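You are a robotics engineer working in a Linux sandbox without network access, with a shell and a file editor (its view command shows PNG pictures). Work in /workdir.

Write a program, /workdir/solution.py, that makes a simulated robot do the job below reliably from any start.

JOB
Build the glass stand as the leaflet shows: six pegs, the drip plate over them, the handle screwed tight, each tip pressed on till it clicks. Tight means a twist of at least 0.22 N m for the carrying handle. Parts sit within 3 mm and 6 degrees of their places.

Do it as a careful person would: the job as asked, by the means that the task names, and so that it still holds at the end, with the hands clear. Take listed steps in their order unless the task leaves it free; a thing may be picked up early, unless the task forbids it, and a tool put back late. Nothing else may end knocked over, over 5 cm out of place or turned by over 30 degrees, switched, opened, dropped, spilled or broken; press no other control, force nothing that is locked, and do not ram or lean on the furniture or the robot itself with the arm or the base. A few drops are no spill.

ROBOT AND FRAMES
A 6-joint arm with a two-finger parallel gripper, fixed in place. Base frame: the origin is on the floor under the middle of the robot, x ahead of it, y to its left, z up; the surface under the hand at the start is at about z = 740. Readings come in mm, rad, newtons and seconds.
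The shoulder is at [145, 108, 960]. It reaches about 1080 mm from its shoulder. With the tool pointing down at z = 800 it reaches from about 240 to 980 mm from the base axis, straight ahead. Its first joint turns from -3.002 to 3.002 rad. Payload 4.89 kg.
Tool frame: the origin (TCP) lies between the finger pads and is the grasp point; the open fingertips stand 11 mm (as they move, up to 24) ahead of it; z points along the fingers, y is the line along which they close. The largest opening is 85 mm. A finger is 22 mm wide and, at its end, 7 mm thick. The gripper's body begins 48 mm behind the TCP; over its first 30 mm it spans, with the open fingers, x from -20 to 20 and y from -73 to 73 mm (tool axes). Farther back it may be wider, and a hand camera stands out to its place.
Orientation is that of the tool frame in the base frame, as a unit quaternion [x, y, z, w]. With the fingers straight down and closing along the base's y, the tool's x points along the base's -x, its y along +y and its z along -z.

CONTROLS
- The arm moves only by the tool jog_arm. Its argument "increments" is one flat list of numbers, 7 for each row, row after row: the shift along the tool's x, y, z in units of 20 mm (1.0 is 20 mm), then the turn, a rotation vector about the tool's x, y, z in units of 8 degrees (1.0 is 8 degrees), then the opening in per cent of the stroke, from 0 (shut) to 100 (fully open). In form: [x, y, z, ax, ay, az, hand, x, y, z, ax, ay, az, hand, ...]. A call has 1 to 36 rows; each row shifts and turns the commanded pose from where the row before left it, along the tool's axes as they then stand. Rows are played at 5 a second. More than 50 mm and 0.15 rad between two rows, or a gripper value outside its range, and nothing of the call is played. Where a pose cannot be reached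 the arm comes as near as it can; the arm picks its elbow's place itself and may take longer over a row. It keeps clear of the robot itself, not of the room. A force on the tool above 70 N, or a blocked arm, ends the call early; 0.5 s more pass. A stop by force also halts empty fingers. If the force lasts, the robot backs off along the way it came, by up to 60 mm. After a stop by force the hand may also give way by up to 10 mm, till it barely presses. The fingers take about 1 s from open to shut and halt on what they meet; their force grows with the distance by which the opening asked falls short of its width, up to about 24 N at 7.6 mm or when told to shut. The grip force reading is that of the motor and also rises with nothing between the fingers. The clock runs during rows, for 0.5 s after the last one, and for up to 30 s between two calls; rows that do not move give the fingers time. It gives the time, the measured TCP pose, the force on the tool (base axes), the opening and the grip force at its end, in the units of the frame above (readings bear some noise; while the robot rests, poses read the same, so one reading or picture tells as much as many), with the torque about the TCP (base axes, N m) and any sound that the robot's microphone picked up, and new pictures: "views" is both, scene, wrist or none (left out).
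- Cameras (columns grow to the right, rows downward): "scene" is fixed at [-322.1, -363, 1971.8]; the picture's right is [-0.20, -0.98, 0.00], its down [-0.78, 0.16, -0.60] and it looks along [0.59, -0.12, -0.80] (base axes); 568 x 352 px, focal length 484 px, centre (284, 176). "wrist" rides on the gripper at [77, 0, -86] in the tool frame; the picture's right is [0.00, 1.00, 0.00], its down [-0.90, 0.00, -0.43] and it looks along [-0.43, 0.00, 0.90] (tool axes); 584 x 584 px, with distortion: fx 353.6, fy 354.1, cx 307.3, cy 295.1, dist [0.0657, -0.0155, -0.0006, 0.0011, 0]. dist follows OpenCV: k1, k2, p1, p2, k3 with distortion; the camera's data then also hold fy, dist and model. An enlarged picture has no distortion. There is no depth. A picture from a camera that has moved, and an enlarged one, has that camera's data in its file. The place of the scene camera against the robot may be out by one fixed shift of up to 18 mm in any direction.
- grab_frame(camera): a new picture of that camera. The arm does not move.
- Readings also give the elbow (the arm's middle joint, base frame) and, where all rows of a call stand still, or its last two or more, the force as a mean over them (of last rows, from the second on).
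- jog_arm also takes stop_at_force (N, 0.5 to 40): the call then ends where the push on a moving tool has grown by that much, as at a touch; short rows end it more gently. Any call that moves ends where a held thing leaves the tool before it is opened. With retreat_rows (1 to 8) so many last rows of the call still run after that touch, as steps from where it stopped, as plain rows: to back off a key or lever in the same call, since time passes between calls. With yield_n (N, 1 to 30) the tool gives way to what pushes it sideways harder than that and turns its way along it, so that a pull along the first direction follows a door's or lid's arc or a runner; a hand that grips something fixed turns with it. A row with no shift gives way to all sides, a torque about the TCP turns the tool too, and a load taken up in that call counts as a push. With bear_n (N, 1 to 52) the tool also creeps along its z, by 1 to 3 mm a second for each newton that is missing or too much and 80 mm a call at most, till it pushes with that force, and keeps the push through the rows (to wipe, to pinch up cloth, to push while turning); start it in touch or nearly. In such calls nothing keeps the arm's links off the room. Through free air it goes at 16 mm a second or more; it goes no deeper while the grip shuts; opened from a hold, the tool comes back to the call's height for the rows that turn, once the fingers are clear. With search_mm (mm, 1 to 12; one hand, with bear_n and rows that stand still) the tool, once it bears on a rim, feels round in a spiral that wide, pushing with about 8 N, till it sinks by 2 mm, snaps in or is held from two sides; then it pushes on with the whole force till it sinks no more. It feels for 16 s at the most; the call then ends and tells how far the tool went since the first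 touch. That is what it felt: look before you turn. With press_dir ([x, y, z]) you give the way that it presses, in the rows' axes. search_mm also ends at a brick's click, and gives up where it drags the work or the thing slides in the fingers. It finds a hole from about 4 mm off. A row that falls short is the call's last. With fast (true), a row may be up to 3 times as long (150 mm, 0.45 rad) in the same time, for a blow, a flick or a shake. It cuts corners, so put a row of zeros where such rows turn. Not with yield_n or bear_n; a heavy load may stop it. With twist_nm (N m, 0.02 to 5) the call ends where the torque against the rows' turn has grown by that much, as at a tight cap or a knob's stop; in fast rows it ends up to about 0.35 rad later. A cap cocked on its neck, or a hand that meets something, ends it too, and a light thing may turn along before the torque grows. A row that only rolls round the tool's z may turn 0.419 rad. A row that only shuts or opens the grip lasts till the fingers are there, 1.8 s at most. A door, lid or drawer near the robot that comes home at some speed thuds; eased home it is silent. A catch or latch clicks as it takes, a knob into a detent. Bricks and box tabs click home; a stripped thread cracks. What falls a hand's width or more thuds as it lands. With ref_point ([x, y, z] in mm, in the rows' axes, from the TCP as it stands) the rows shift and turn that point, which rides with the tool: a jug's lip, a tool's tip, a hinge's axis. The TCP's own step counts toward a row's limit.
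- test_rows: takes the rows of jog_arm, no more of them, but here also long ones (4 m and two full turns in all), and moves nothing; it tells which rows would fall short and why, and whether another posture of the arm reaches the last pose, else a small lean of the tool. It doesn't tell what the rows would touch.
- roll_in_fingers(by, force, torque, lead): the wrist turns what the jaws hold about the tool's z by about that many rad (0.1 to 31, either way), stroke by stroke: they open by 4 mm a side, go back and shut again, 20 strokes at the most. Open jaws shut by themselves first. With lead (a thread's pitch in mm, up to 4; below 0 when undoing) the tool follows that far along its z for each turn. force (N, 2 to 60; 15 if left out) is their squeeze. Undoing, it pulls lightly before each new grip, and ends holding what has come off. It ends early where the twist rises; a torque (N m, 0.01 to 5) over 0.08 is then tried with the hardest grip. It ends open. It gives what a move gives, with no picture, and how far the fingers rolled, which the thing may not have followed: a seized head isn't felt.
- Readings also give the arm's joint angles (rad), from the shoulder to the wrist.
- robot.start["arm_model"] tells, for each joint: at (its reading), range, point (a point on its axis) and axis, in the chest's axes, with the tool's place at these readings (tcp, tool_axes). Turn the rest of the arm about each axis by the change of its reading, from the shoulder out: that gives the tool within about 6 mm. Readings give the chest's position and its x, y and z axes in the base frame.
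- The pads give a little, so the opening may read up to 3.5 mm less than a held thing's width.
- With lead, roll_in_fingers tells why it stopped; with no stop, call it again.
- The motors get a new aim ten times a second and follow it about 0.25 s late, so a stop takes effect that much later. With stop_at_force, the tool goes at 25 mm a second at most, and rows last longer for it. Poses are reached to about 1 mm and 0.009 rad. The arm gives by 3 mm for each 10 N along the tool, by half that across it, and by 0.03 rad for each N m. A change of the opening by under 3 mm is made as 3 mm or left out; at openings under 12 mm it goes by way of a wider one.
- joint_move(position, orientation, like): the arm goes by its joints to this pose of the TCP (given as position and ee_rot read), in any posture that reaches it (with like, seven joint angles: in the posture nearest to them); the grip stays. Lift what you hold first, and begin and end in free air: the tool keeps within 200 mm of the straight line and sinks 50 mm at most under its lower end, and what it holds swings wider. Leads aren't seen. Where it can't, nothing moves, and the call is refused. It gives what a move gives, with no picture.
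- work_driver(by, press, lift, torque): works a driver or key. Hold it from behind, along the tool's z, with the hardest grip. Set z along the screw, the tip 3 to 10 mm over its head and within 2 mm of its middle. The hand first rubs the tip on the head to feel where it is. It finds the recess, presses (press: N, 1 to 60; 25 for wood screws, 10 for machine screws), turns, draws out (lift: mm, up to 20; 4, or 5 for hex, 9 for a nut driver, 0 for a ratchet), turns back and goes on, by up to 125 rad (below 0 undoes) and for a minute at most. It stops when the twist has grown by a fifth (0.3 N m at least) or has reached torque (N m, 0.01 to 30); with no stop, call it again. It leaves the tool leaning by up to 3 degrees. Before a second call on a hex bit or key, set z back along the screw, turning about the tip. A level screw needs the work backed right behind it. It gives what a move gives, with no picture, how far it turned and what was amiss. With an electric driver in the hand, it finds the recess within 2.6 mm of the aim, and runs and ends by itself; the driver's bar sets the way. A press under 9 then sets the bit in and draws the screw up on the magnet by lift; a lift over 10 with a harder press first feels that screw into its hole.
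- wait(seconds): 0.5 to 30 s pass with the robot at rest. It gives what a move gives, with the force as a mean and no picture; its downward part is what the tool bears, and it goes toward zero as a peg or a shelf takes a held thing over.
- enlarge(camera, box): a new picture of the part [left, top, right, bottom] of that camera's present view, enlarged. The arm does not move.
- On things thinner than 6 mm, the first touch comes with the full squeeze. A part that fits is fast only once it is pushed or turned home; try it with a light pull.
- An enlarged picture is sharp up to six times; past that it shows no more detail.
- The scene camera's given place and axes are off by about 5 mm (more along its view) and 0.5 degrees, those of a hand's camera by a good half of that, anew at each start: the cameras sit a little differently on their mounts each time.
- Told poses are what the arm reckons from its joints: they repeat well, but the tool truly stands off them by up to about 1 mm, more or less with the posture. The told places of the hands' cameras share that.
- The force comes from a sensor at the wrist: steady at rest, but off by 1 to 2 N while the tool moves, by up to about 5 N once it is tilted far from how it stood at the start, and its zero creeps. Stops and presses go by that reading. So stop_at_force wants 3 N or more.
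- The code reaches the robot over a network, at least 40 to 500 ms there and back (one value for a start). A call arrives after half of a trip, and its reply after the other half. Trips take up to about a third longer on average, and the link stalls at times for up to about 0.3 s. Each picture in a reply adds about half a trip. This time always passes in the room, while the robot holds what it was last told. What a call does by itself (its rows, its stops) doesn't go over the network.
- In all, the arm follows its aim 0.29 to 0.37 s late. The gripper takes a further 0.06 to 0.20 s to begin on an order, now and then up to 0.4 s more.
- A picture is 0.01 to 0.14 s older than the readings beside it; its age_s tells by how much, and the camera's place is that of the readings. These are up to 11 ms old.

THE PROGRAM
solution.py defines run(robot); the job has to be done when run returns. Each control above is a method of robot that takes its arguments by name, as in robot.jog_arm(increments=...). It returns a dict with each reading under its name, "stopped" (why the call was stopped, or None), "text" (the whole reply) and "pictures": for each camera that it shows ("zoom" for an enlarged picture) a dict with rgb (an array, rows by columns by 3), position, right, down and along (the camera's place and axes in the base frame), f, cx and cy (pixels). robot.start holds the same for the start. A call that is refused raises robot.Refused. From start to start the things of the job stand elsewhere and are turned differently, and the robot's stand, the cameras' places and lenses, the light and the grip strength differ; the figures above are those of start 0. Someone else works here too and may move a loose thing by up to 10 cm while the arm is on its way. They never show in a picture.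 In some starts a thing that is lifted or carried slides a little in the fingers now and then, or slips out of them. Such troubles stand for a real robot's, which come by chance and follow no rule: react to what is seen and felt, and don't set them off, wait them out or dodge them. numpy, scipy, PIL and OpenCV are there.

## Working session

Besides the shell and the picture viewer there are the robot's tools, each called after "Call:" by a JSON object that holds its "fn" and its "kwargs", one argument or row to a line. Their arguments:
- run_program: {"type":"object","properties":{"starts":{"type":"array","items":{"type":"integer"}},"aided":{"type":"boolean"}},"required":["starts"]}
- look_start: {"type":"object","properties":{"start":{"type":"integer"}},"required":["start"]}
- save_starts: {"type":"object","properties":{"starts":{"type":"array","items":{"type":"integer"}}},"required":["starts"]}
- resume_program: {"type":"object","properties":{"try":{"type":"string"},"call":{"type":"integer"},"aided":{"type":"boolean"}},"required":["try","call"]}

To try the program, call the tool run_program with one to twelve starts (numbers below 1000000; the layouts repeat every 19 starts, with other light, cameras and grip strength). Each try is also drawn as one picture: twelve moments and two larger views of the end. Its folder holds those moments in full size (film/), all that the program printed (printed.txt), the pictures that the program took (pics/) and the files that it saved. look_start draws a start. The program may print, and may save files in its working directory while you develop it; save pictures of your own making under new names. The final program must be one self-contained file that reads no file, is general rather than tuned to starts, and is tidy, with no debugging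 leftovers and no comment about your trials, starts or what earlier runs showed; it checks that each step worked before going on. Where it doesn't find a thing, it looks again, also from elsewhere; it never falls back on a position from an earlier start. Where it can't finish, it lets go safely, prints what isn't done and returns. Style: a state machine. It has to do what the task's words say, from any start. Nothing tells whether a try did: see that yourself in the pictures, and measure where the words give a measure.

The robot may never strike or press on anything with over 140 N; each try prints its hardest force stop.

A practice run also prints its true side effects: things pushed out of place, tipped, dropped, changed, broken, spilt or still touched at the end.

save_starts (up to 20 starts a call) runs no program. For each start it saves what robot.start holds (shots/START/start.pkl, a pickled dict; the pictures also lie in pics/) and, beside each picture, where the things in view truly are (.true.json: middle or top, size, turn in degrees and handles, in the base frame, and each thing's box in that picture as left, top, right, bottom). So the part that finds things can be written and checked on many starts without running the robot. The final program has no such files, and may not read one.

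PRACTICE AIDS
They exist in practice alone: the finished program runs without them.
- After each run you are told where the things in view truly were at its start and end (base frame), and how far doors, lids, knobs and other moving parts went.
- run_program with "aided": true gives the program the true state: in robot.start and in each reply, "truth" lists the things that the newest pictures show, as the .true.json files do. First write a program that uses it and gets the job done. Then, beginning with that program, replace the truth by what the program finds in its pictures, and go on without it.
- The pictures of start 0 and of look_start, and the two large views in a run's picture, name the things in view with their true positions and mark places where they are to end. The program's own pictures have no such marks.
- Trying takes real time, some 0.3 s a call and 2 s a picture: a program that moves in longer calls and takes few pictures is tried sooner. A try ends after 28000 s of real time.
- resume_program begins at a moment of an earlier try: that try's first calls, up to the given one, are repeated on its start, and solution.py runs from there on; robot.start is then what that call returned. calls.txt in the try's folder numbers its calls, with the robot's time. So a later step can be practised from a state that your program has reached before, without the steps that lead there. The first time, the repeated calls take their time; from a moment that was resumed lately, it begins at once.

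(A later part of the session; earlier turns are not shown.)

```bash
cd /workdir && cat src/c_hand.py
```

```text
# ---------------------------------------------------------------- the hand and the arm

STROKE = 85.0


def fingertip(width):
    """How far the fingertips stand ahead of the TCP at this opening."""
    return math.sqrt(57.5 ** 2 - (width / 2 - 5.5) ** 2) - 33


def box(x, y, z):
    """The middle and the half size of a box, from its three ranges."""
    low, high = np.sort(np.array([x, y, z], float), axis=1).T
    return np.array([(low + high) / 2, (high - low) / 2])


def hand_boxes(width):
    """The hand in the tool frame: the pads first, the body and the camera last."""
    tip, half = fingertip(width), width / 2
    finger = [(11, half + 8, tip - 20, tip), (12, half + 13, tip - 38, tip - 20), (14, half + 24, tip - 46, tip - 38),
              (20, min(half + 32, 73), tip - 60, tip - 46), (20, 62 + width / 7.5, -95, tip - 60)]
    return np.array([box((-x, x), (side * half, side * outer), (back, front))
                     for x, outer, back, front in finger for side in (1, -1)]
                    + [box((-20, 20), (-43, 43), (-78, -55)), box((-38, 38), (-43, 43), (-152, -76)),
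                       box((-61, -38), (-25, 25), (-136, -80)), box((36, 102), (-22, 22), (-137, -71))])


def hand_cover(width):
    """The bodies that hide part of the wrist picture, in the tool frame."""
    return [middle + CORNERS * (half + [1, 0, 1]) for middle, half in hand_boxes(width)[:-3]]


@dataclass(eq=False)
class Stance:
    """A pose of the tool: fingers down, tilted about the jaws' line, banked sideways, and turned by yaw.

    The hand's camera looks towards yaw. Yaw is not wrapped, so it also tells how far the wrist is wound.
    """
    p: np.ndarray
    yaw: float
    tilt: float = 0.0
    bank: float = 0.0

    @property
    def angles(self):
        return np.array([self.yaw, self.tilt, self.bank])

    @property
    def pose(self):
        (cy, ct, cb), (sy, st, sb) = np.cos(self.angles), np.sin(self.angles)
        leaning = np.array([[-ct, 0, -st], [-sb * st, cb, sb * ct], [cb * st, sb, -cb * ct]])
        return Pose(self.p, np.array([[cy, -sy, 0], [sy, cy, 0], [0, 0, 1]]) @ leaning)

    def shifted(self, by):
        return replace(self, p=self.p + by)

    def raised(self, by):
        return self.shifted(UP * by)

    def at_height(self, z):
        return self.raised(z - self.p[2])

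    def line_to(self, goal, length, angle, eased=False):
        """The stances on the way to the goal, at most a length and an angle apart."""
        shift, swing = goal.p - self.p, goal.angles - self.angles
        count = max(np.linalg.norm(shift) / length, np.linalg.norm(swing) / angle)
        parts = np.linspace(0, 1, 1 + max(1, math.ceil(count * (1.5 if eased else 1))))[1:]
        if eased:
            parts = parts * parts * (3 - 2 * parts)
        return [Stance(self.p + shift * part, *(self.angles + swing * part)) for part in parts]


class Linkage:
    """The arm's joints and links, to tell what it reaches and where its wrist then is."""

    def __init__(self, start, stance):
        model = start["arm_model"]
        chest = Pose(np.array(start["chest position"], float), np.array(start["chest axes"], float).T)
        used = np.linalg.norm(model["axis"], axis=1) > 0.5
        self.rest, self.limits = np.array(model["at"])[used], np.array(model["range"])[used]
        self.points = chest.apply(np.array(model["point"])[used])
        self.axes = np.array([unit(chest.R @ axis) for axis in np.array(model["axis"])[used]])
        self.tool = chest @ Pose(np.array(model["tcp"], float), np.array(model["tool_axes"], float).T)
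        self.stance = stance

    def forward(self, angles):
        spin, shift = np.tile(np.eye(3), (len(angles), 1, 1)), np.zeros((len(angles), 3))
        points, axes = [], []
        for point, axis, change in zip(self.points, self.axes, (angles - self.rest).T):
            points.append(spin @ point + shift)
            axes.append(spin @ axis)
            spin = spin @ turn(np.outer(change, axis))
            shift = points[-1] - spin @ point
        return np.stack(points, 1), np.stack(axes, 1), spin @ self.tool.p + shift, spin @ self.tool.R

    def solve(self, stances):
        """Which of the stances are in reach, and for each the middles of balls along the forearm and the wrist."""
        places, frames = np.array([s.p for s in stances]), np.array([s.pose.R for s in stances])
        swing = np.array([wrap(bearing(s.p) - bearing(self.stance.p)) for s in stances])
        angles = np.tile(self.rest, (len(stances), 1))
        angles[:, 0] += swing
        angles[:, 5] += swing - np.array([s.yaw - self.stance.yaw for s in stances])
        for _ in range(14):
            points, axes, tcp, tool = self.forward(angles)
            miss = np.hstack([(places - tcp) / 300, turn_of(frames @ tool.transpose(0, 2, 1))])
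            rates = np.concatenate([np.cross(axes, tcp[:, None] - points) / 300, axes], 2)
            step = np.linalg.solve(rates @ rates.transpose(0, 2, 1) + 1e-3 * np.eye(6), rates @ miss[..., None])[..., 0]
            angles += step / np.maximum(1, np.abs(step).max(1, keepdims=True) / 0.35)
        free = (angles > self.limits[:, 0] + 0.1) & (angles < self.limits[:, 1] - 0.1)
        wrist = points[:, 5] + axes[:, 5] * ((points[:, 4] - points[:, 5]) * axes[:, 5]).sum(1, keepdims=True)
        chain = [points[:, 2], points[:, 3], points[:, 4], wrist, points[:, 5] - 35 * tool[:, :, 2]]
        links = [np.linspace(a, b, count, axis=1) for a, b, count in zip(chain, chain[1:], (8, 4, 4, 3))]
        return free.all(1) & (np.abs(miss).max(1) < 0.005), np.concatenate(links, 1)


class Arm:
    """The robot's controls, in stances."""

    def __init__(self, robot):
        self.robot = robot
        self.mount = np.zeros(6)
        self.clicks = 0
        self.take(robot.start)
        self.opening = min(self.width, STROKE)
        self.resume()
        self.linkage = Linkage(robot.start, self.stance)

    def take(self, reply):
        self.reply = reply
        self.tool = Pose(np.array(reply["position"], float), Rotation.from_quat(reply["ee_rot"]).as_matrix())
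        self.width = reply["grip_width"]
        self.twist = reply["wrist_torque"][2]
        self.clicks += any(line.startswith("heard") and ("snap" in line or "click" in line)
                           for line in reply["text"].splitlines())

    def resume(self):
        """Goes on from where the tool is, wherever it was sent."""
        frame, joints = self.tool.R, self.reply["joint angles"]
        wound = joints[0] - joints[-1]
        self.aim = self.tool
        self.stance = Stance(self.tool.p, wound + wrap(math.atan2(-frame[0, 1], frame[1, 1]) - wound),
                             math.atan2(frame[2, 0], -frame[2, 2]), math.asin(frame[2, 1]))

    def increments(self, stances):
        rows, last = [], self.aim
        for stance in stances:
            step, last = last.inverse() @ stance.pose, stance.pose
            rows += [*step.p / 20, *turn_of(step.R) / math.radians(8), 100 * self.opening / STROKE]
        return [float(number) for number in rows]

    def play(self, stances, **options):
        """Plays a row for each stance. Returns why that was stopped, if it was."""
        for first in range(0, len(stances), 36):
            batch = stances[first:first + 36]
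            self.take(self.robot.jog_arm(increments=self.increments(batch), **options))
            self.stance, self.aim = batch[-1], batch[-1].pose
            if self.reply["stopped"]:
                self.resume()
                return self.reply["stopped"]
        return None

    def can_follow(self, goals):
        stances = [s for a, b in zip([self.stance] + goals, goals) for s in a.line_to(b, 160, 0.6)]
        return "would fall short" not in self.robot.test_rows(increments=self.increments(stances[:36]))["text"][:20]

    def move(self, *goals, pace=1.0):
        """Goes through free air, coming to rest at each goal."""
        stances = [stance for start, goal in zip((self.stance, *goals), goals)
                   for stance in start.line_to(goal, 44 * pace, 0.135, eased=True) + [goal]]
        stopped = self.play(stances)
        lag = self.aim.inverse() @ self.tool
        if stopped or np.linalg.norm(lag.p) > 8 or np.linalg.norm(turn_of(lag.R)) > 0.04:
            self.resume()
            raise Trouble(f"the arm did not get where it was sent ({stopped or 'out of reach'})")
        self.aim = self.aim.nudged(0.3 * np.concatenate([lag.p, turn_of(lag.R)]))

    def settle(self, goal, point):
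        """Goes to a stance, and corrects it till a point of the tool's frame is right above where it should be."""
        self.move(goal, pace=0.6)
        for _ in range(2):
            miss = at_height(goal.pose.apply(point) - self.tool.apply(point), 0)
            if np.linalg.norm(miss) > 0.45:
                self.play([self.stance.shifted(miss)] * 2)

    def feel(self, z, force=5, step=4):
        """Lowers the TCP to this height, or till it meets something. Returns whether it did."""
        return bool(self.play(self.stance.line_to(self.stance.at_height(z), step, 1), stop_at_force=force))

    def bear(self, force, rows=4, **options):
        """Pushes straight down."""
        self.play([self.stance] * rows, bear_n=force, press_dir=[float(x) for x in -UP @ self.aim.R], **options)

    def set_opening(self, opening):
        self.opening = opening
        self.play([self.stance] * 2)

    def look(self, camera="wrist"):
        picture = self.robot.grab_frame(camera=camera)["pictures"][camera]
        if camera == "scene":
            return View(picture)
        return View(picture, self.mount, [self.tool.apply(body) for body in hand_cover(self.width)])
```

```bash
cd /workdir && cat src/e_survey.py
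```

```text
# ---------------------------------------------------------------- the table from above

class Grid:
    """A square of the table seen from straight above, put together from several views."""

    def __init__(self, centre, half, cell):
        steps = np.arange(-half, half + 1, cell, dtype=float)
        self.cell = cell
        self.x, self.y = np.meshgrid(centre[0] + steps, centre[1] + steps)

    def cut(self, views, name, z):
        """What each view shows of a map in the level plane at z: the values, and where they are seen."""
        points = np.dstack([self.x, self.y, np.full(self.x.shape, float(z))])
        values, seen = (np.array(part) for part in zip(*(view.sample(name, points) for view in views)))
        return values * seen, seen

    def distance(self, point):
        return np.hypot(self.x - point[0], self.y - point[1])

    def places(self, mask):
        return np.column_stack([self.x[mask], self.y[mask]])

    def disc(self, outer, inner=-1):
        steps = np.arange(-int(outer / self.cell), int(outer / self.cell) + 1) * self.cell
        radius = np.hypot(*np.meshgrid(steps, steps))
        return ((radius <= outer) & (radius > inner)).astype(np.uint8)

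    def mean(self, cut, outer, inner=-1, least=0.6):
        """A cut's mean over a disc or a ring round each cell; nan where too little of that is seen."""
        kernel = self.disc(outer, inner) / self.disc(outer, inner).sum()
        total, count = (cv2.filter2D(layer.sum(0, dtype=np.float32), -1, kernel, borderType=cv2.BORDER_CONSTANT)
                        for layer in cut)
        return np.where(count > least, total / np.maximum(count, least), np.nan)

    def peaks(self, score, least, spacing, most):
        """The best cells of a score that lie apart, as (x, y)."""
        score, found = np.nan_to_num(score, nan=-9.0), []
        while len(found) < most and score.max() > least:
            best = np.unravel_index(score.argmax(), score.shape)
            found.append(np.array([self.x[best], self.y[best]]))
            score[self.distance(found[-1]) < spacing] = -9
        return found


def disc_spots(views, grid, look, radius, z):
    """Places where a disc of this look lies on bare wood."""
    inside = grid.mean(grid.cut(views, look, z), radius - 3)
    around = grid.mean(grid.cut(views, "foreign", z), radius + 25, radius + 3, least=0.4)
    return grid.peaks(inside - around, 0.3, radius, 3)


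def find_wheel(views, grid, table, kind, mount_doubt=(0,) * 6):
    """The pose of the base or of the drip plate, with its x towards a hole, or None."""
    look, face = ("dark", BASE_HEIGHT - 2) if kind is BASE else ("white", PLATE_FLOOR)
    holes = np.vstack([ring(3, face, hole, 6) for hole in HOLES])
    for spot in disc_spots(views, grid, look, kind.radius, table + face):
        rim, _ = fit_part(views, kind.shape[:1], Pose.upright(at_height(spot, table)), (8, 8, 0, 0, 0, 0),
                          spans=(12, 8, 5), mount_doubt=mount_doubt)
        guess = min((Pose.upright(rim.p, yaw) for yaw in np.linspace(0, SIXTH, 30, endpoint=False)),
                    key=lambda pose: share(views, "light", pose.apply(holes), otherwise=9))
        pose, quality = fit_part(views, kind.shape, guess, (4, 4, 0, 0, 0, 0.05), mount_doubt=mount_doubt)
        if quality > 0.5:
            return pose
    return None


def find_wood(views, grid, table):
    """The cells where bare wood is seen, and how far each cell lies inside the table's edge."""
    foreign, seen = grid.cut(views, "foreign", table)
    wood = cv2.morphologyEx((seen & (foreign < 0.3)).any(0).astype(np.uint8), cv2.MORPH_OPEN, grid.disc(8))
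    labels, count = ndimage.label(wood)
    if not count:
        raise Trouble("the table is not in view")
    wood = labels == 1 + np.argmax(np.bincount(labels.ravel())[1:])
    top = cv2.fillConvexPoly(np.zeros(wood.shape, np.uint8), cv2.convexHull(np.argwhere(wood)[:, ::-1].copy()), 1)
    return wood, ndimage.distance_transform_edt(np.pad(top, 1))[1:-1, 1:-1] * grid.cell


def find_leaflet(views, grid, table, unknown, base):
    """The leaflet's corners (front foot, ridge and back foot, for either side) among the unknown cells, or None."""
    white = grid.mean(grid.cut(views, "white", table), 6) > 0.3
    labels, count = ndimage.label(cv2.morphologyEx(unknown.astype(np.uint8), cv2.MORPH_OPEN, grid.disc(25)))
    sizes = ndimage.sum(white, labels, 1 + np.arange(count)) * grid.cell ** 2
    if not count or sizes.max() < 4000:
        return None
    cells = grid.places(labels == 1 + sizes.argmax())

    def front(angle):
        depth = cells @ heading(angle)[:2]
        return cells[depth < depth.min() + 12]

    angle = max(bearing(cells.mean(0) - base[:2]) + np.linspace(-0.9, 0.9, 120), key=lambda a: len(front(a)))
    back, side = heading(angle), heading(angle + math.pi / 2)
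    depth, across = (front(angle) @ back[:2]).min(), front(angle) @ side[:2]
    half = max(np.ptp(across) + 24, LEAFLET_WIDTH) / 2
    middle = (across.min() + across.max()) / 2
    profile = [(0, 0), (LEAFLET_DEPTH - 8, LEAFLET_HEIGHT), (LEAFLET_DEPTH, 0)]
    return np.array([[back * (depth + behind) + side * end + UP * (table + height) for behind, height in profile]
                     for end in (middle - half, middle + half)])


def leaflet_balls(corners):
    sides = [np.vstack([np.linspace(foot, ridge, 20), np.linspace(ridge, heel, 10), np.linspace(heel, foot, 8)])
             for foot, ridge, heel in corners]
    middles = np.linspace(*sides, 24).reshape(-1, 3)
    return np.column_stack([middles, np.full(len(middles), 5.0)])


def holder_balls(places, table):
    """The block that the pegs are delivered in, from the places where they stood."""
    middle, size, angle = cv2.minAreaRect(np.array([place[:2] for place in places], np.float32))
    xs, ys = (np.linspace(-1, 1, 2 + int(side / 12 + 3)) * (side / 2 + 18) for side in size)
    balls = np.array([(x, y, BASE_HEIGHT / 2, BASE_HEIGHT / 2) for x in xs for y in ys])
    return moved(balls, Pose.upright(at_height(middle, table), math.radians(angle)))


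def fit_resting(views, kind, guess, spans=(8, 5, 3, 2)):
    """Fits a part that stands or lies at the guess's height. It takes several views to tell a rod's slope."""
    if guess.lean < 0.5:
        doubt = (4, 4, 0, 0, 0, 0.05 * (kind is PLATE))
    elif kind is TIP:
        doubt = (0, 5, 5, 0.3, 0, 0)
    else:
        doubt = (3, 5, 8, 0.1, 0.06, 0) if len(views) > 1 else (0, 5, 8, 0.1, 0, 0)
    return fit_part(views, kind.shape, guess, doubt, kind.length / 2, spans)


def fit_tip(views, place, table, spans):
    """Fits a tip at about this place: standing or, if that is clearly better, on its side."""
    pose, quality = fit_resting(views, TIP, Pose.upright(at_height(place, table)), spans)
    if not 0.3 < quality < 0.9:
        return pose, quality
    guesses = [Pose.along(at_height(pose.p, table + TIP_RADIUS) - axis * TIP_HEIGHT / 2, axis)
               for axis in ring(1, 0, count=10)]
    lying = max((fit_resting(views, TIP, guess, spans[-3:]) for guess in guesses), key=lambda fit: fit[1])
    return lying if lying[1] > quality + 0.1 else (pose, quality)


def best_fits(kind, fits):
    """The things that these fits show, the surest first, each of them once."""
    found = []
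    for pose, quality in sorted(fits, key=lambda fit: -fit[1]):
        thing = Thing(kind, pose)
        if quality > kind.least_fit and all(apart(thing.middle, other.middle) > 18 for other in found):
            found.append(thing)
    return found


def blob(views, grid, look, z, radius, gap):
    """How well each cell shows a small disc of this look at height z."""
    return grid.mean(grid.cut(views, look, z), radius) - grid.mean(grid.cut(views, look, z), gap + 8, gap)


def find_standing_pegs(views, grid, table, allowed):
    """The pegs that stand in their holder, on top of it or on the table."""
    guesses = []
    for foot in (table + PEG_FOOT, table + BASE_HEIGHT):
        collars = np.clip(blob(views, grid, "grey", foot + PEG_COLLAR, 8, 14), 0, 1)
        tops = ndimage.maximum_filter(np.nan_to_num(blob(views, grid, "grey", foot + PEG_LENGTH, 3, 7)), 3)
        spots = grid.peaks(np.sqrt(collars * np.clip(tops, 0, 1)) * allowed, 0.3, 20, 10)
        guesses += [Pose.upright(at_height(spot, foot)) for spot in spots]
    return best_fits(PEG, [fit_resting(views, PEG, guess, (5, 3, 2)) for guess in guesses])


def rod_guesses(grid, shine, length, z, allowed):
    """Poses in which a rod may lie level with its axis at height z, from a map of what shines at that height."""
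    layers = [np.nan_to_num(shine, nan=unseen).astype(np.float32) for unseen in (0.2, 0.5, 0.5)]
    steps = np.arange(-int(70 / grid.cell), int(70 / grid.cell) + 1) * grid.cell
    x, y = np.meshgrid(steps, steps)
    angles, scores = np.linspace(0, math.pi, 40, endpoint=False), []
    for angle in angles:
        along, across = x * math.cos(angle) + y * math.sin(angle), y * math.cos(angle) - x * math.sin(angle)
        strips = [((np.abs(along) < half) & (np.abs(across - offset) < 3.5)).astype(np.float32)
                  for half, offset in ((length / 2 - 2, 0), (35, -14), (35, 14))]
        rod, left, right = (cv2.filter2D(layer, -1, strip / strip.sum()) for layer, strip in zip(layers, strips))
        scores.append(rod - np.maximum(left, right))
    guesses = []
    for spot in grid.peaks(np.max(scores, axis=0) * allowed, 0.25, 45, 6):
        axis = heading(angles[np.argmax(np.array(scores)[:, grid.distance(spot) < 0.1])])
        guesses.append(Pose.along(at_height(spot, z) - axis * length / 2, axis))
    return guesses


def fit_lying_peg(views, guess):
    """Fits a lying peg in the view that best shows its collar, by which its foot is told from its top."""
    heights, fits = np.arange(-40.0, PEG_LENGTH + 40), []
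    for view in views:
        rod, _ = fit_part([view], PEG.shape[1:2], guess, (0, 4, 0, 0.06, 0, 0), PEG_LENGTH / 2)
        left, middle, right = (np.multiply(*view.sample("grey", rod.apply([(0, y, z) for z in heights])))
                               for y in (-6.8, 0, 6.8))
        ears = np.minimum(left, right)
        score = (ears - np.maximum(np.roll(ears, 6), np.roll(ears, -6))) * ndimage.uniform_filter1d(middle, 25)
        collar = heights[score.argmax()]
        axis = at_height(rod.axis, 0) * np.sign(PEG_LENGTH / 2 - collar + 0.1) - 0.035 * UP
        fits.append((Pose.along(rod.at(collar) - axis * (PEG_SPIGOT + PEG_COLLAR) / 2, axis), score.max()))
    return max(fits, key=lambda fit: fit[1])


def find_lying_pegs(views, grid, table, allowed):
    z = table + PEG_RADIUS + 3
    values, seen = grid.cut(views, "grey", z)
    shine = np.where(seen, ndimage.maximum_filter(values, (1, 3, 3)), 1).min(0)
    guesses = rod_guesses(grid, np.where(seen.sum(0) > 1, shine, np.nan), PEG_LENGTH, z, allowed)
    return best_fits(PEG, [fit_lying_peg(views, guess) for guess in guesses])


def has_knob(views, pose):
    return share(views, "dark", pose.apply(lathe((6, KNOB_MIDDLE - 4), (6, KNOB_MIDDLE + 4), count=6))) > 0.6


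def find_handle(views, grid, table, allowed):
    knobs = grid.peaks(blob(views, grid, "dark", table + KNOB_MIDDLE, 13, 25) * allowed, 0.3, 30, 3)
    guesses = [Pose.upright(at_height(spot, table)) for spot in knobs]
    z = table + HANDLE.radius
    for rod in rod_guesses(grid, grid.mean(grid.cut(views, "grey", z), grid.cell), HANDLE_LENGTH, z, allowed):
        guesses += [rod, Pose.along(rod.at(HANDLE_LENGTH), -rod.axis)]
    fits = [fit_resting(views, HANDLE, guess, (12, 8, 5, 3, 2)) for guess in guesses if has_knob(views, guess)]
    return best_fits(HANDLE, fits)[:1]


def find_tips(views, grid, table, allowed):
    spots = grid.peaks(grid.mean(grid.cut(views, "teal", table + TIP_HEIGHT / 2), 8) * allowed, 0.5, 22, 9)
    return best_fits(TIP, [fit_tip(views, spot, table, (5, 3, 2)) for spot in spots])
```

```bash
cd /workdir && cat src/f_plan.py
```

```text
# ---------------------------------------------------------------- what is where

class Bench:
    """What is known of the table and of how far the stand is built."""

    def __init__(self):
        self.table = NOMINAL_TABLE
        self.base = None
        self.leaflet = None
        self.holder = []
        self.loose = []
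        self.missed = []
        self.free_spots = np.zeros((0, 2))
        self.fitted = {PEG: set(), PLATE: set(), HANDLE: set(), TIP: set()}
        self.tight = False
        self.clicked = set()

    def vacant(self, kind):
        return [place for place in range(6 if kind in (PEG, TIP) else 1) if place not in self.fitted[kind]]

    def needed(self):
        """The kind of part that the leaflet's next step takes, or None."""
        return next((kind for kind in self.fitted if self.vacant(kind)), None)

    def seat(self, kind, place=0):
        """The pose of a part in the finished stand."""
        height = {PEG: PEG_FOOT, PLATE: PLATE_SEAT, HANDLE: HANDLE_SEAT, TIP: TIP_SEAT}[kind]
        return self.base @ Pose.upright(UP * height + (HOLES[place] if kind in (PEG, TIP) else 0))

    def misses(self, thing):
        """How often taking such a thing has failed at its place."""
        return sum(other.kind is thing.kind and apart(other.middle, thing.middle) < 12 for other in self.missed)

    def short_of(self, kind):
        """Whether fewer parts of a kind are known for sure than the stand still needs."""
        return sum(thing.kind is kind and self.misses(thing) < 2 for thing in self.loose) < len(self.vacant(kind))

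    def obstacles(self, without=None):
        """Balls that fill everything on the table but one thing."""
        things = [thing for thing in self.loose if thing is not without]
        if self.base is not None:
            things.append(Thing(BASE, self.base))
            things += [Thing(kind, self.seat(kind, place)) for kind, places in self.fitted.items() for place in places]
        balls = [np.zeros((0, 4))] + [thing.balls for thing in things]
        if self.leaflet is not None:
            balls.append(leaflet_balls(self.leaflet))
        if self.holder:
            balls.append(holder_balls(self.holder, self.table))
        return np.vstack(balls)

    def travel_floor(self):
        """The height that the hand and its load keep over: above what lies on the table, even if it was moved."""
        standing = any(thing.kind is HANDLE and thing.upright for thing in self.loose)
        return self.table + (HANDLE_LENGTH if standing else 2 * KNOB_RADIUS)

    def stand_shape(self):
        """What shows of the stand as far as it is built, in the base's frame."""
        def seated(kind, place, pieces):
            pose = self.base.inverse() @ self.seat(kind, place)
            return [replace(piece, points=pose.apply(piece.points), solid=False) for piece in pieces]

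        rim, boss, *holes = BASE.shape
        if self.vacant(PLATE):
            pieces = [rim, boss] + [holes[place] for place in self.vacant(PEG)]
        else:
            pieces = [replace(rim, points=np.vstack([rim.points, PLATE.shape[0].points + UP * PLATE_SEAT]))]
        for place in self.fitted[PEG]:
            pieces += seated(TIP, place, TIP.shape) if place in self.fitted[TIP] else seated(PEG, place, PEG.shape[1:])
        return pieces

    def follow_stand(self, views, error):
        """Follows a small shift of the stand, in views that err by about so much. Returns whether it is there."""
        pose, quality = fit_part(views, self.stand_shape(), self.base, (3, 3, 0, 0, 0, 0.03), spans=(12, 8, 5, 3, 2))
        if quality < 0.45:
            return False
        shift, spin = pose.p - self.base.p, wrap(pose.yaw - self.base.yaw)
        change = shift @ shift + (HOLE_CIRCLE * spin) ** 2
        gain = change / (change + error ** 2)
        self.base = Pose.upright(self.base.p + gain * shift, self.base.yaw + gain * spin)
        return True

    def find_stand(self, views):
        """Looks for the stand round its last place, with or without the plate on it. Returns whether it is found."""
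        grid = Grid(self.base.p, 330, 3)
        pose = find_wheel(views, grid, self.table, BASE)
        if pose is None and not self.vacant(PEG):
            pose = find_wheel(views, grid, self.table + PLATE_SEAT, PLATE)
        if pose is not None:
            yaw = self.base.yaw + wrap(pose.yaw - self.base.yaw, SIXTH)
            self.base = Pose.upright(at_height(pose.p, self.table), yaw)
        return pose is not None

    def inspect(self, views):
        """Tells from the views which parts are in the stand."""
        def shows(look, kind, place, *profile):
            return share(views, look, self.seat(kind, place).apply(lathe(*profile, count=12))) > 0.5

        def has_peg(place):
            seat = self.seat(PEG, place)
            pose, quality = fit_part(views, PEG.shape, seat, (1, 1, 0, 0.01, 0.01, 0), spans=(4, 3, 2))
            return quality > 0.45 and apart(pose.p, seat.p) < 2.5

        covered = shows("white", PLATE, 0, (45, PLATE_FLOOR), (65, PLATE_FLOOR))
        self.fitted[PLATE] = {0} if covered else set()
        if not covered:
            self.fitted[PEG] = set(filter(has_peg, range(6)))
        self.fitted[HANDLE] = {0} if covered and has_knob(views, self.seat(HANDLE)) else set()
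        self.fitted[TIP] = {place for place in range(6) if shows("teal", TIP, place, (5, 14))}
        self.tight &= bool(self.fitted[HANDLE])
        self.clicked &= self.fitted[TIP]

    def chart(self, views, thorough):
        """Finds the leaflet, the loose parts and the free places on the table."""
        def hide(things):
            for view, thing in itertools.product(views, things):
                view.hide_part(thing.kind, thing.pose)

        views = [view.copy() for view in views]
        grid = Grid(self.base.p, 620, 2.5)
        wood, inside = find_wood(views, grid, self.table)
        allowed = (inside > 0) & (grid.distance(self.base.p) > BASE_RADIUS + 2)
        self.loose = []
        plate = find_wheel(views, grid, self.table, PLATE) if self.vacant(PLATE) else None
        if plate is not None:
            self.loose.append(Thing(PLATE, plate))
            allowed &= grid.distance(plate.p) > PLATE_RADIUS + 2
        leaflet = find_leaflet(views, grid, self.table, allowed & ~wood, self.base.p)
        self.leaflet = self.leaflet if leaflet is None else leaflet
        for view in views if self.leaflet is not None else ():
            view.hide(self.leaflet.reshape(-1, 3))
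        hide([Thing(TIP, self.seat(TIP, place)) for place in self.fitted[TIP]])
        handles = find_handle(views, grid, self.table, allowed) if self.vacant(HANDLE) else []
        hide(handles)
        self.loose += handles + find_tips(views, grid, self.table, allowed)
        pegs = find_standing_pegs(views, grid, self.table, allowed) if self.vacant(PEG) else []
        self.loose += pegs
        self.note_holder([peg.pose.p for peg in pegs])
        if thorough and self.short_of(PEG):
            hide(pegs + [Thing(PEG, self.seat(PEG, place)) for place in self.fitted[PEG]])
            self.loose += find_lying_pegs(views, grid, self.table, allowed & (inside > 15))
        roomy = (ndimage.distance_transform_edt(wood) * grid.cell > 45) & (inside > 90)
        self.free_spots = np.column_stack([axis[::12, ::12][roomy[::12, ::12]] for axis in (grid.x, grid.y)])

    def note_holder(self, places):
        """The pegs' holder is wood like the table, so it is known by the pegs that stand in it side by side."""
        paired = [place for place in places if any(abs(apart(place, other) - HOLDER_PITCH) < 4 for other in places)]
        if any(all(apart(place, known) > 6 for known in self.holder) for place in paired):
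            self.holder = paired


# ---------------------------------------------------------------- how to get round it

MARGIN, CEILING, LINK_RADIUS = 15.0, 520.0, 52.0


def ball_gap(some, others):
    if not len(some) or not len(others):
        return math.inf
    return float((cdist(some[:, :3], others[:, :3]) - some[:, 3:] - others[:, 3]).min())


def hand_gap(tool, boxes, balls):
    near = balls[np.linalg.norm(balls[:, :3] - tool.at(-60), axis=1) < 175]
    local = tool.inverse().apply(near[:, :3])
    outside = np.linalg.norm(np.maximum(np.abs(local[:, None] - boxes[:, 0]) - boxes[:, 1], 0), axis=2)
    return float((outside - near[:, 3:]).min(initial=math.inf))


def lowest(tool, boxes):
    return float((tool.apply(boxes[:, 0])[:, 2] - boxes[:, 1] @ np.abs(tool.R[2])).min())


class Planner:
    """Picks stances and routes that keep the hand, the wrist and the load clear."""

    def __init__(self, linkage, bench):
        self.linkage, self.bench = linkage, bench
        self.failed = []

    def arm_gaps(self, stances, balls):
        reached, links = self.linkage.solve(stances)
        tall = balls[balls[:, 2] > links[..., 2].min() - 100]
        gaps = [ball_gap(np.column_stack([middles, np.full(len(middles), LINK_RADIUS)]), tall) for middles in links]
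        gaps = np.minimum(gaps, links[..., 2].min(1) - LINK_RADIUS - self.bench.table)
        return np.where(reached, gaps, -math.inf)

    def failures(self, stance):
        return sum(np.linalg.norm(other.p - stance.p) < 8 and np.linalg.norm(other.angles - stance.angles) < 0.1
                   for other in self.failed)

    def rank(self, options, width, yaw, without=None):
        """Of (stance, drawback) pairs, the stances that the hand can come straight down to, the best first."""
        if not options:
            return []
        boxes, balls, scored = hand_boxes(width), self.bench.obstacles(without), []
        for (stance, drawback), gap in zip(options, self.arm_gaps([stance for stance, _ in options], balls)):
            gap = min(gap, 16, lowest(stance.pose, boxes[4:]) - self.bench.table)
            for lift in range(0, 200, 20):
                if gap > 2:
                    gap = min(gap, hand_gap(stance.raised(lift).pose, boxes, balls))
            if gap > 2:
                scored.append((gap - drawback - 1.5 * abs(stance.yaw - yaw) - 5 * self.failures(stance), stance))
        return [stance for _, stance in sorted(scored, key=lambda entry: -entry[0])]

    def route(self, start, goal, width, load):
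        """The lowest way up, straight across and down to the goal that is clear, or None.

        The load is given as balls in the tool frame.
        """
        boxes, balls, floor = hand_boxes(width), self.bench.obstacles(), self.bench.travel_floor()

        def least_height(stance):
            for z in np.arange(floor, self.bench.table + CEILING, 15):
                tool = stance.at_height(z).pose
                carried = moved(load, tool)
                bottom = min(lowest(tool, boxes), (carried[:, 2] - carried[:, 3]).min(initial=math.inf))
                high = balls[balls[:, 2] + balls[:, 3] > bottom - MARGIN - 1]
                if bottom > floor + MARGIN and min(hand_gap(tool, boxes, high), ball_gap(carried, high)) > MARGIN:
                    return z
            return math.inf

        def heights_above(end):
            heights = end.p[2] + np.arange(0, 400, 15)
            return heights[self.linkage.solve([end.at_height(z) for z in heights])[0] | (heights == end.p[2])]

        line = [start] + start.line_to(goal.at_height(start.p[2]), 15, 0.12)
        least = np.array([least_height(stance) for stance in line])
        for first, last in sorted(itertools.product(heights_above(start), heights_above(goal)),
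                                  key=lambda ends: sum(ends) + max(ends) / 2):
            heights = np.linspace(first, last, len(line))
            if (heights >= least).all():
                tight = self.arm_gaps([stance.at_height(z) for stance, z in zip(line, heights)], balls) < MARGIN
                if not tight[1:].any():
                    return [start.at_height(first), goal.at_height(last), goal]
                least[1:][tight[1:]] = heights[1:][tight[1:]] + 10
        return None


def yaws_at(place, step=math.pi / 12, first=0.0):
    """Yaws a step apart, over all that the wrist may be wound to above a place."""
    middle = first + step * round((bearing(place) - first) / step)
    return [middle + step * k for k in range(-math.ceil(3.6 / step), 1 + math.ceil(3.6 / step))]


@dataclass(frozen=True)
class Grip:
    """How a part is taken: where on its axis, how deep on the pads, with what widths, and from how high up."""
    height: float
    depth: float
    width: float
    opening: float
    hover: float

    def stance(self, pose, floor, yaw, tilt=0.0, bank=0.0):
        """The stance for this grip, drawn back as far as the fingertips need to stay above the floor."""
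        stance = Stance(pose.at(self.height), yaw, tilt, bank)
        stance = stance.shifted(-self.depth * stance.pose.axis)
        sunk = floor + 2.5 - min(lowest(stance.pose, hand_boxes(width)[:2]) for width in (self.width, self.opening))
        return stance.shifted(max(0.0, sunk) * (UP - math.tan(bank) * heading(yaw + math.pi / 2)))

    def can_stand(self, tilt):
        """Whether the hand clears the table once it has turned a lying part, taken at this tilt, upright."""
        tool = Stance(UP * self.height, 0, tilt - math.copysign(math.pi / 2, tilt)).pose
        return lowest(Pose(tool.at(-self.depth), tool.R), hand_boxes(self.opening)[4:]) > 8


UPRIGHT_GRIPS = {PEG: Grip(123, 0, 10, 28, 45), PLATE: Grip(15, 15, 36, 60, 130),
                 HANDLE: Grip(KNOB_MIDDLE, 7, 36, 60, 55), TIP: Grip(9, 18, 25, 44, 50)}
SIDE_GRIPS = {PEG: [Grip(height, 18, 10, 30, 110) for height in (85, 98, 72, 110)],
              HANDLE: [Grip(height, 14, 14, 34, 110) for height in (85, 72, 98, 110, 60)],
              TIP: [Grip(10, 19, 25, 44, 60)]}


def grasps(thing, table):
    """The ways to take a thing, as (grip, stance, drawback)."""
    kind, pose, grip = thing.kind, thing.pose, UPRIGHT_GRIPS[thing.kind]
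    if kind is PLATE:
        return [(grip, grip.stance(pose, pose.p[2] + PLATE_FLOOR, yaw), 0)
                for yaw in yaws_at(pose.p, SIXTH, pose.yaw + SIXTH / 2)]
    if thing.upright:
        return [(grip, grip.stance(pose, pose.p[2], yaw, tilt), 40 * abs(tilt))
                for tilt in ((0, 0.2, -0.2, 0.4, -0.4) if kind is TIP else (0,)) for yaw in yaws_at(pose.p)]
    ways = []
    for (order, grip), side, slant, bank in itertools.product(enumerate(SIDE_GRIPS[kind]), (1, -1),
                                                              (0.52, 0.35, 0.7), (0, 0.3, -0.3)):
        if grip.can_stand(side * slant):
            drawback = order + 10 * abs(slant - 0.55) + 4 * (side < 0) + 30 * abs(bank)
            ways += [(grip, grip.stance(pose, table, yaw, side * slant, bank), drawback)
                     for yaw in yaws_at(pose.p, 2 * math.pi, bearing(side * pose.axis))]
    return ways


def placing(hold, foot, yaw):
    """The stance that stands a held part upright with its foot at a place."""
    tilt = math.atan2(hold.axis[0], -hold.axis[2])
    return Stance(foot - Stance(UP, yaw, tilt).pose.R @ hold.p, yaw, tilt)
```

```bash
cd /workdir && cat src/g_job.py
```

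```text
# ---------------------------------------------------------------- the job

class State(Enum):
    LOCATE = "locate"
    CALIBRATE = "calibrate"
    SURVEY = "survey"
    CHOOSE = "choose"
    FETCH = "fetch"
    SET_DOWN = "set_down"
    SET_PEG = "set_peg"
    SET_PLATE = "set_plate"
    SET_HANDLE = "set_handle"
    TIGHTEN = "tighten"
    SET_TIP = "set_tip"
    PRESS_HOME = "press_home"
    RECOVER = "recover"
    LEAVE = "leave"
    END = "end"


@dataclass(frozen=True)
class Step:
    """How a part goes into the stand.

    A light push leaves it at rest above its seat, give or take the slack. It begins to enter at
    entry above that, and it is measured at hover above that.
    """
    state: State
    rest: float
    slack: float
    entry: float
    hover: float


STEPS = {PEG: Step(State.SET_PEG, 0, 5, PEG_SPIGOT, 25),
         PLATE: Step(State.SET_PLATE, 0, 4, PEG_TOP - PLATE_SEAT, 15),
         HANDLE: Step(State.SET_HANDLE, THREAD_LENGTH, 3.5, STUD_HEIGHT - HANDLE_SEAT - THREAD_LENGTH, 25),
         TIP: Step(State.SET_TIP, 6, 6, PEG_TOP - TIP_SEAT - 6, 45)}
OVERVIEW = 360.0
GRIP_GIVE, ARM_GIVE = 7.0, 0.3
TIGHT_ENOUGH, TIGHT_AIM = 0.3, 0.42
MOST_TROUBLES = 20


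class Job:
    """The state machine. Each state is a method that returns the next state or raises Trouble."""

    def __init__(self, robot):
        self.arm = Arm(robot)
        self.bench = Bench()
        self.planner = Planner(self.arm.linkage, self.bench)
        self.calibrated = False
        self.surveyed_for = None
        self.target = None
        self.held = self.hold = self.grip = self.taken_at = None
        self.tried = []
        self.troubles = 0

    def run(self):
        state = State.LOCATE
        while state is not State.END:
            try:
                state = getattr(self, state.value)()
            except (Trouble, ValueError, self.arm.robot.Refused) as trouble:
                print(f"{state.value}: {trouble}")
                state = self.after_trouble(state)
        self.report()

    def after_trouble(self, state):
        """Notes what was tried, so that something else is tried next, and picks the next state."""
        self.troubles += 1
        self.planner.failed += self.tried
        self.tried = []
        if state is State.FETCH:
            self.bench.missed.append(replace(self.target))
        if state is State.LEAVE:
            return State.END
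        return State.RECOVER if self.troubles < MOST_TROUBLES else State.LEAVE

    def report(self):
        bench = self.bench
        left = [f"{len(bench.vacant(kind))} x {kind.name}" for kind in STEPS if bench.vacant(kind)]
        if bench.fitted[HANDLE] and not bench.tight:
            left.append("screwing the handle tight")
        if bench.fitted[TIP] - bench.clicked:
            left.append(f"pressing home {len(bench.fitted[TIP] - bench.clicked)} x tip")
        print("Not done: " + ", ".join(left) + "." if left else "The glass stand is built.")

    # Moves that the states share.

    def travel(self, stances, hover=0.0, opening=None):
        """Goes to hover above the first of these stances to which there is a clear way, and returns that one."""
        arm = self.arm
        load = moved(self.held.kind.balls, self.hold) if self.held else np.zeros((0, 4))
        for stance in stances[:12]:
            self.tried.append(stance)
            route = self.planner.route(arm.stance, stance.raised(hover), max(arm.width, opening or 0), load)
            if route and arm.can_follow(route + [stance, stance.raised(-20)]):
                if opening is not None and opening != arm.opening:
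                    arm.move(route.pop(0))
                    arm.opening = opening
                arm.move(*route, pace=0.5 if self.held else 1.0)
                return stance
        raise Trouble("there is no clear way")

    def view_from(self, place, height, yaw):
        """A view from above a place or, if that is out of reach, from near it."""
        stance = Stance(at_height(place, self.bench.table + height), yaw)
        self.travel([stance.shifted(by * heading(bearing(place))) for by in (0, -50, 50, -110, 110, 180)],
                    opening=STROKE)
        return self.arm.look()

    def rise(self):
        self.arm.move(self.arm.stance.at_height(max(self.arm.stance.p[2], self.bench.table + OVERVIEW)))

    def touch(self, top):
        """Feels with shut fingers for a top near this point, and returns how much higher it is."""
        arm, expected = self.arm, top + UP * fingertip(0)
        options = [(Stance(expected + 8 * UP, yaw), 0) for yaw in yaws_at(top)]
        arm.settle(self.travel(self.planner.rank(options, 0, arm.stance.yaw), 7, opening=0).raised(7), np.zeros(3))
        if not arm.feel(expected[2] - 12, force=4, step=2):
            raise Trouble("the fingers felt nothing where they should")
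        return arm.tool.p[2] - expected[2]

    def push_to_click(self, seated):
        """Pushes ever harder on a tip, which is home at this height of the TCP, and eases off again."""
        arm, clicks = self.arm, self.arm.clicks
        for force in (15, 24, 34):
            goal = arm.stance.at_height(seated - ARM_GIVE * force)
            arm.play(arm.stance.line_to(goal, 2, 1) + [goal] * 2)
            if arm.clicks > clicks or arm.tool.p[2] < seated + 1.5:
                break
        arm.move(arm.stance.at_height(arm.tool.p[2]))

    def holding(self):
        return self.held is not None and self.arm.width > self.grip.width - GRIP_GIVE

    def check_hold(self):
        if not self.holding():
            raise Trouble(f"the {self.held.kind.name} has left the fingers")

    def let_go(self, opening=None):
        self.arm.set_opening(opening or self.grip.opening)
        self.arm.resume()
        self.held = None

    def look_at_hold(self):
        """Measures how the part sits in the fingers. Returns the view and how far its foot had moved."""
        self.check_hold()
        kind, view, expected = self.held.kind, self.arm.look(), self.arm.tool @ self.hold
        doubt = {PLATE: (3, 3, 3, 0.03, 0.03, 0.05), TIP: (3, 0.5, 2, 0, 0, 0)}.get(kind, (2, 0.5, 3, 0.005, 0.05, 0))
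        pose, quality = fit_part([view], kind.shape, expected, doubt, self.grip.height, (12, 8, 5, 3, 2))
        if quality < 0.8 * kind.least_fit:
            raise Trouble(f"the {kind.name} is not seen in the fingers as it was taken")
        self.hold = self.arm.tool.inverse() @ pose
        view.hide_part(kind, pose)
        return view, np.linalg.norm(pose.p - expected.p)

    def bring(self, options, hover):
        """Carries the part to hover above the best of some (foot, yaw, drawback), and measures it there.

        Returns the chosen foot, the yaw and the last view.
        """
        stances = [(placing(self.hold, foot, yaw), drawback) for foot, yaw, drawback in options]
        chosen = self.travel(self.planner.rank(stances, self.grip.opening, self.arm.stance.yaw), hover)
        foot = chosen.pose.apply(self.hold.p)
        for _ in range(3):
            view, slide = self.look_at_hold()
            if slide < 5:
                break
            self.arm.move(placing(self.hold, foot, chosen.yaw).raised(hover), pace=0.5)
        return foot, chosen.yaw, view

    def lower(self, stance, step, insist):
        """Lowers the part to this stance, and returns whether it got there.

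        Once it has entered, or if told to insist, it is pushed harder and the way is felt for.
        """
        arm = self.arm
        arm.settle(stance.raised(step.entry + 5), self.hold.p)
        for force, search in ((5, 0), (12, 0), (5, 3), (20, 0)):
            if search:
                arm.bear(12, search_mm=search)
                arm.resume()
            met = arm.feel(stance.p[2] - step.slack - 5, force, step=3)
            self.check_hold()
            if not met:
                raise Trouble(f"the {self.held.kind.name} met no seat")
            above = arm.tool.p[2] - stance.p[2]
            if above < step.slack:
                return True
            if above > step.entry - 4 and not insist:
                break
        return False

    def plate_yaw(self):
        """A yaw at which the held plate's holes are over the pegs."""
        return self.bench.base.yaw - (Stance(UP, 0).pose @ self.hold).yaw

    def insert(self, place, yaws):
        """Carries the part above its seat, measures both and lowers it; where it snags, it measures anew.

        yaws are the (yaw, drawback) pairs to choose from. Returns the stance that it was lowered to.
        """
        bench, kind = self.bench, self.held.kind
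        step = STEPS[kind]
        for attempt in range(4):
            expected = bench.seat(kind, place).at(step.rest)
            _, yaw, view = self.bring([(expected, *choice) for choice in yaws], step.entry + step.hover)
            if kind is PLATE:
                yaw += wrap(self.plate_yaw() - yaw, SIXTH)
            elif not bench.follow_stand([view], error=0.5):
                raise Trouble("the stand is no longer where it was")
            foot = bench.seat(kind, place).at(step.rest)
            stance = placing(self.hold, foot, yaw)
            if apart(foot, expected) < 5 and self.lower(stance, step, insist=attempt > 1):
                bench.fitted[kind].add(place)
                return stance
        raise Trouble(f"the {kind.name} did not go down to its seat")

    def ways_to_take(self, thing):
        """The (grip, stance) pairs for which there is room, the best first."""
        ways = grasps(thing, self.bench.table)
        grips = {stance: grip for grip, stance, _ in ways}
        ranked = self.planner.rank([way[1:] for way in ways], ways[0][0].opening, self.arm.stance.yaw, without=thing)
        return [(grips[stance], stance) for stance in ranked]

    def approach(self, thing):
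        """Hovers over a thing and measures it, till it stays where it was seen. Returns the grip and the stance."""
        spans = (14, 8, 5, 3, 2)
        for _ in range(3):
            ways = self.ways_to_take(thing)
            if not ways:
                raise Trouble(f"there is no room to take the {thing.kind.name}")
            chosen = self.travel([stance for _, stance in ways], ways[0][0].hover, ways[0][0].opening)
            grip = next(grip for grip, stance in ways if stance is chosen)
            views, before = [self.arm.look()], thing.pose
            if thing.kind is TIP:
                pose, quality = fit_tip(views, thing.middle, self.bench.table, spans)
            else:
                pose, quality = fit_resting(views, thing.kind, before, spans)
            if quality < thing.kind.least_fit:
                raise Trouble(f"the {thing.kind.name} is no longer where it was seen")
            thing.pose = pose
            if apart(pose.at(grip.height), before.at(grip.height)) < 4 and pose.axis @ before.axis > 0.97:
                return grip, min((stance for other, stance, _ in grasps(thing, self.bench.table) if other == grip),
                                 key=lambda stance: np.abs(stance.angles - chosen.angles).sum())
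        raise Trouble(f"the views of the {thing.kind.name} do not agree")

    def close_on(self, thing, grip):
        """Shuts the fingers on a thing and checks by their width that they hold it."""
        arm = self.arm
        arm.set_opening(0)
        if not -GRIP_GIVE < arm.width - grip.width < 2:
            raise Trouble(f"the fingers closed to {arm.width:.1f} mm on the {thing.kind.name}")
        self.held, self.grip, self.hold = thing, grip, arm.tool.inverse() @ thing.pose
        if thing.kind is not PLATE:
            axis = unit(self.hold.axis * [1, 0, 1])
            self.hold = Pose(self.hold.at(grip.height) * [1, 0, 1] - axis * grip.height,
                             np.column_stack([np.cross([0, 1, 0], axis), [0, 1, 0], axis]))

    def take_knob(self, yaw):
        arm, grip = self.arm, UPRIGHT_GRIPS[HANDLE]
        handle = Thing(HANDLE, self.bench.seat(HANDLE))
        stance = Stance(handle.pose.at(grip.height + grip.depth + 2), yaw)
        if apart(arm.stance.p, stance.p) > 6 or arm.opening != grip.opening:
            self.travel([stance], grip.hover, grip.opening)
            if arm.feel(stance.p[2]) and arm.tool.p[2] > stance.p[2] + 3:
                raise Trouble("the fingers met something on their way to the handle")
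        arm.settle(stance, np.zeros(3))
        self.close_on(handle, grip)

    def screw(self, yaw):
        """Turns the held handle to this yaw or till it bites, and then in small steps. Returns the twist reached."""
        arm, rest, most = self.arm, self.arm.twist, 0.0
        bitten = arm.play(arm.stance.line_to(replace(arm.stance, yaw=yaw), 1, 0.2), bear_n=4, twist_nm=0.15)
        arm.resume()
        for _ in range(12 if bitten else 0):
            arm.play([replace(arm.stance, yaw=arm.stance.yaw - 0.05)] * 2)
            most = max(most, arm.twist - rest)
            if most > TIGHT_AIM:
                break
        return most

    def put_back(self):
        """Sets down what the fingers still hold, if it can be done where it was taken, opens them and rises."""
        arm, origin, self.taken_at = self.arm, self.taken_at, None
        arm.resume()
        if self.holding():
            if origin:
                arm.settle(self.travel([origin], 45).raised(25), np.zeros(3))
            arm.feel(self.bench.table, step=3)
            if origin and self.held.kind is PEG and self.held.upright and arm.tool.p[2] > origin.p[2] + 8:
                arm.bear(12, search_mm=4)
                arm.resume()
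        self.let_go(max(arm.opening, min(arm.width + 18, STROKE)))
        self.rise()

    # The states.

    def locate(self):
        """Finds the base from above, first where the scene camera suggests it."""
        bench = self.bench
        self.rise()
        scene = self.arm.look("scene")
        hints = disc_spots([scene], Grid((300, 0), 900, 6), "dark", BASE_RADIUS, bench.table + BASE_HEIGHT)
        places = [hint for hint in hints if 350 < np.linalg.norm(hint) < 900]
        for place in places + [600 * heading(angle) for angle in (-0.7, -1.4, 0, 0.7, 1.4)]:
            view = self.view_from(place, OVERVIEW, bearing(place))
            bench.base = find_wheel([view], Grid(place, 400, 3), bench.table, BASE)
            if bench.base is not None:
                return State.CALIBRATE
        raise Trouble("the base was not found")

    def calibrate(self):
        """Feels the base's height, and fits its place and the camera's seat to views from all round."""
        arm, bench = self.arm, self.bench
        centre, ahead = bench.base.p, bearing(bench.base.p)
        views = [self.view_from(centre + back * heading(ahead + yaw), height, ahead + yaw)
                 for yaw, back, height in ((1.7, 60, 300), (1.7, 0, 180), (-2.0, 0, 180), (-2.0, 60, 300), (0, 0, 180))]
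        table = bench.table + self.touch(centre + 45 * heading(ahead) + UP * BASE_HEIGHT)
        pose, quality = fit_part(views, BASE.shape, Pose(at_height(centre, table), bench.base.R), (5, 5, 0, 0, 0, 0.05),
                                 spans=(12, 8, 5, 3, 2), mount_doubt=(2.5, 2.5, 4, 0.004, 0.004, 0.004))
        if quality < 0.6:
            raise Trouble("the views of the base do not agree")
        bench.table, bench.base, arm.mount, self.calibrated = table, pose, views[0].mount, True
        return State.SURVEY

    def survey(self):
        """Looks over the table and the stand; while something is missing, from further places too."""
        bench, views, found = self.bench, [], False
        ahead, reach = bearing(bench.base.p), np.linalg.norm(bench.base.p[:2])
        rounds = [[(reach - 30, angle, 1) for angle in (0.42, 0.08, -0.26, -0.6)],
                  [(reach + 90, angle, -1) for angle in (-0.5, -0.15, 0.2, 0.55)],
                  [(reach - 170, angle, 1) for angle in (0.8, 0.25, -0.35, -0.95)]]
        for stations in rounds:
            views += [self.view_from(radius * heading(ahead + angle), OVERVIEW, ahead + angle + way * math.pi / 2)
                      for radius, angle, way in stations]
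            found = bench.follow_stand(views, error=3) or bench.find_stand(views)
            if found:
                bench.inspect(views)
                bench.chart(views, thorough=stations is not rounds[0])
                if not any(bench.short_of(kind) for kind in STEPS):
                    break
        if not found:
            raise Trouble("the stand was not found")
        self.surveyed_for = bench.needed()
        return State.CHOOSE

    def choose(self):
        """Picks the next part by the leaflet's order or, if there is no room to take one, a tip that is in the way."""
        bench, kind, self.tried = self.bench, self.bench.needed(), []
        if bench.fitted[HANDLE] and not bench.tight:
            return State.TIGHTEN
        if kind is not self.surveyed_for:
            return State.SURVEY
        if kind is None:
            return State.PRESS_HOME if bench.fitted[TIP] - bench.clicked else State.LEAVE
        parts = sorted((thing for thing in bench.loose if thing.kind is kind),
                       key=lambda thing: (bench.misses(thing), not thing.upright, apart(thing.middle, bench.base.p)))
        if not parts:
            raise Trouble(f"no {kind.name} was found")
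        tips = [thing for thing in bench.loose if thing.kind is TIP and apart(thing.middle, parts[0].middle) < 100]
        self.target = next(filter(self.ways_to_take, parts + tips), parts[0])
        return State.FETCH

    def fetch(self):
        """Takes the chosen part."""
        arm, thing = self.arm, self.target
        grip, stance = self.approach(thing)
        arm.settle(stance.raised(min(grip.hover, 42)), UP * grip.depth)
        if arm.feel(stance.p[2], step=5) and arm.tool.p[2] > stance.p[2] + 3:
            raise Trouble(f"the fingers met something on their way to the {thing.kind.name}")
        self.close_on(thing, grip)
        self.bench.loose.remove(thing)
        self.taken_at = stance
        if thing.kind is self.bench.needed() and (thing.upright or thing.kind is PEG):
            return STEPS[thing.kind].state
        return State.SET_DOWN

    def set_down(self):
        """Stands the part on a free place of the table, to take it from above later."""
        arm, bench, kind = self.arm, self.bench, self.held.kind
        shadows = bench.obstacles() * [1, 1, 0, 1]
        spots = [at_height(spot, bench.table) for spot in bench.free_spots
                 if 480 < np.linalg.norm(spot) < 820 and ball_gap(np.array([[*spot, 0, 0]]), shadows) > 70
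                 and not (self.held.upright and apart(spot, arm.tool.p) < 200)]
        spots = sorted(spots, key=lambda spot: apart(spot, arm.tool.p))[:60:3]
        outward = 0 if self.hold.axis[0] < 0 else math.pi
        options = [(spot, yaw, apart(spot, arm.tool.p) / 60 + 2 * abs(wrap(yaw + outward - bearing(spot))))
                   for spot in spots for yaw in yaws_at(spot, math.pi / 6)
                   if abs(wrap(yaw + outward - bearing(spot))) < 1.7
                   and np.linalg.norm(placing(self.hold, spot, yaw).pose.at(-250)[:2]) > 400]
        foot, yaw, _ = self.bring(options, 45)
        stance = placing(self.hold, foot, yaw)
        arm.move(stance.raised(12), pace=0.5)
        if not arm.feel(stance.p[2] - 10, force=4, step=2) or arm.tool.p[2] > stance.p[2] + 8:
            raise Trouble(f"the {kind.name} did not come down on the table")
        self.check_hold()
        bench.loose.append(Thing(kind, Pose.upright(at_height(arm.tool.apply(self.hold.p), bench.table))))
        self.let_go(UPRIGHT_GRIPS[kind].opening)
        return State.CHOOSE

    def set_peg(self):
        bench = self.bench
        place = max(bench.vacant(PEG), key=lambda place: apart(bench.seat(PEG, place).p, self.taken_at.p))
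        self.insert(place, [(yaw, 0) for yaw in yaws_at(bench.base.p)])
        self.let_go()
        return State.CHOOSE

    def set_plate(self):
        self.insert(0, [(yaw, 0) for yaw in yaws_at(self.bench.base.p, SIXTH, self.plate_yaw())])
        self.let_go()
        return State.CHOOSE

    def set_handle(self):
        centre = self.bench.base.p
        self.insert(0, [(yaw, 0) for yaw in yaws_at(centre) if yaw > bearing(centre) + 1])
        self.taken_at = None
        return State.TIGHTEN

    def tighten(self):
        """Turns the handle stroke by stroke till it is tight, and feels whether it is down."""
        bench = self.bench
        swing = self.arm.reply["joint angles"][0] if self.held else bearing(bench.base.p) - 0.25
        self.taken_at = None
        for _ in range(9):
            if self.held is None:
                self.take_knob(swing + 2.6)
            twist = self.screw(swing - 2.3)
            self.let_go()
            if twist > TIGHT_ENOUGH:
                break
        else:
            raise Trouble("the handle does not get tight")
        if self.touch(bench.seat(HANDLE).at(HANDLE_LENGTH)) > 3:
            raise Trouble("the handle is not down on the plate")
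        bench.tight = True
        return State.CHOOSE

    def set_tip(self):
        arm, bench, clicks = self.arm, self.bench, self.arm.clicks
        place = max(bench.vacant(TIP), key=lambda place: np.linalg.norm(bench.seat(TIP, place).p[:2]))
        seat = bench.seat(TIP, place).p
        outward = bearing(seat - bench.base.p)
        stance = self.insert(place, [(yaw, 4 * abs(wrap(yaw - outward))) for yaw in yaws_at(seat)])
        self.taken_at = None
        self.push_to_click(stance.p[2] - STEPS[TIP].rest)
        self.let_go()
        if arm.clicks > clicks:
            bench.clicked.add(place)
        return State.CHOOSE

    def press_home(self):
        """Presses with shut fingers on a tip that is on its peg but was not heard to click."""
        bench = self.bench
        place = min(bench.fitted[TIP] - bench.clicked)
        top = bench.seat(TIP, place).at(TIP_HEIGHT)
        self.touch(top)
        self.push_to_click(top[2] + fingertip(0))
        if self.arm.tool.p[2] > top[2] + fingertip(0) + 2.5:
            raise Trouble("a tip does not go home")
        bench.clicked.add(place)
        return State.CHOOSE

    def recover(self):
        self.put_back()
        return State.SURVEY if self.calibrated else State.LOCATE

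    def leave(self):
        self.put_back()
        return State.END


def run(robot):
    Job(robot).run()
```

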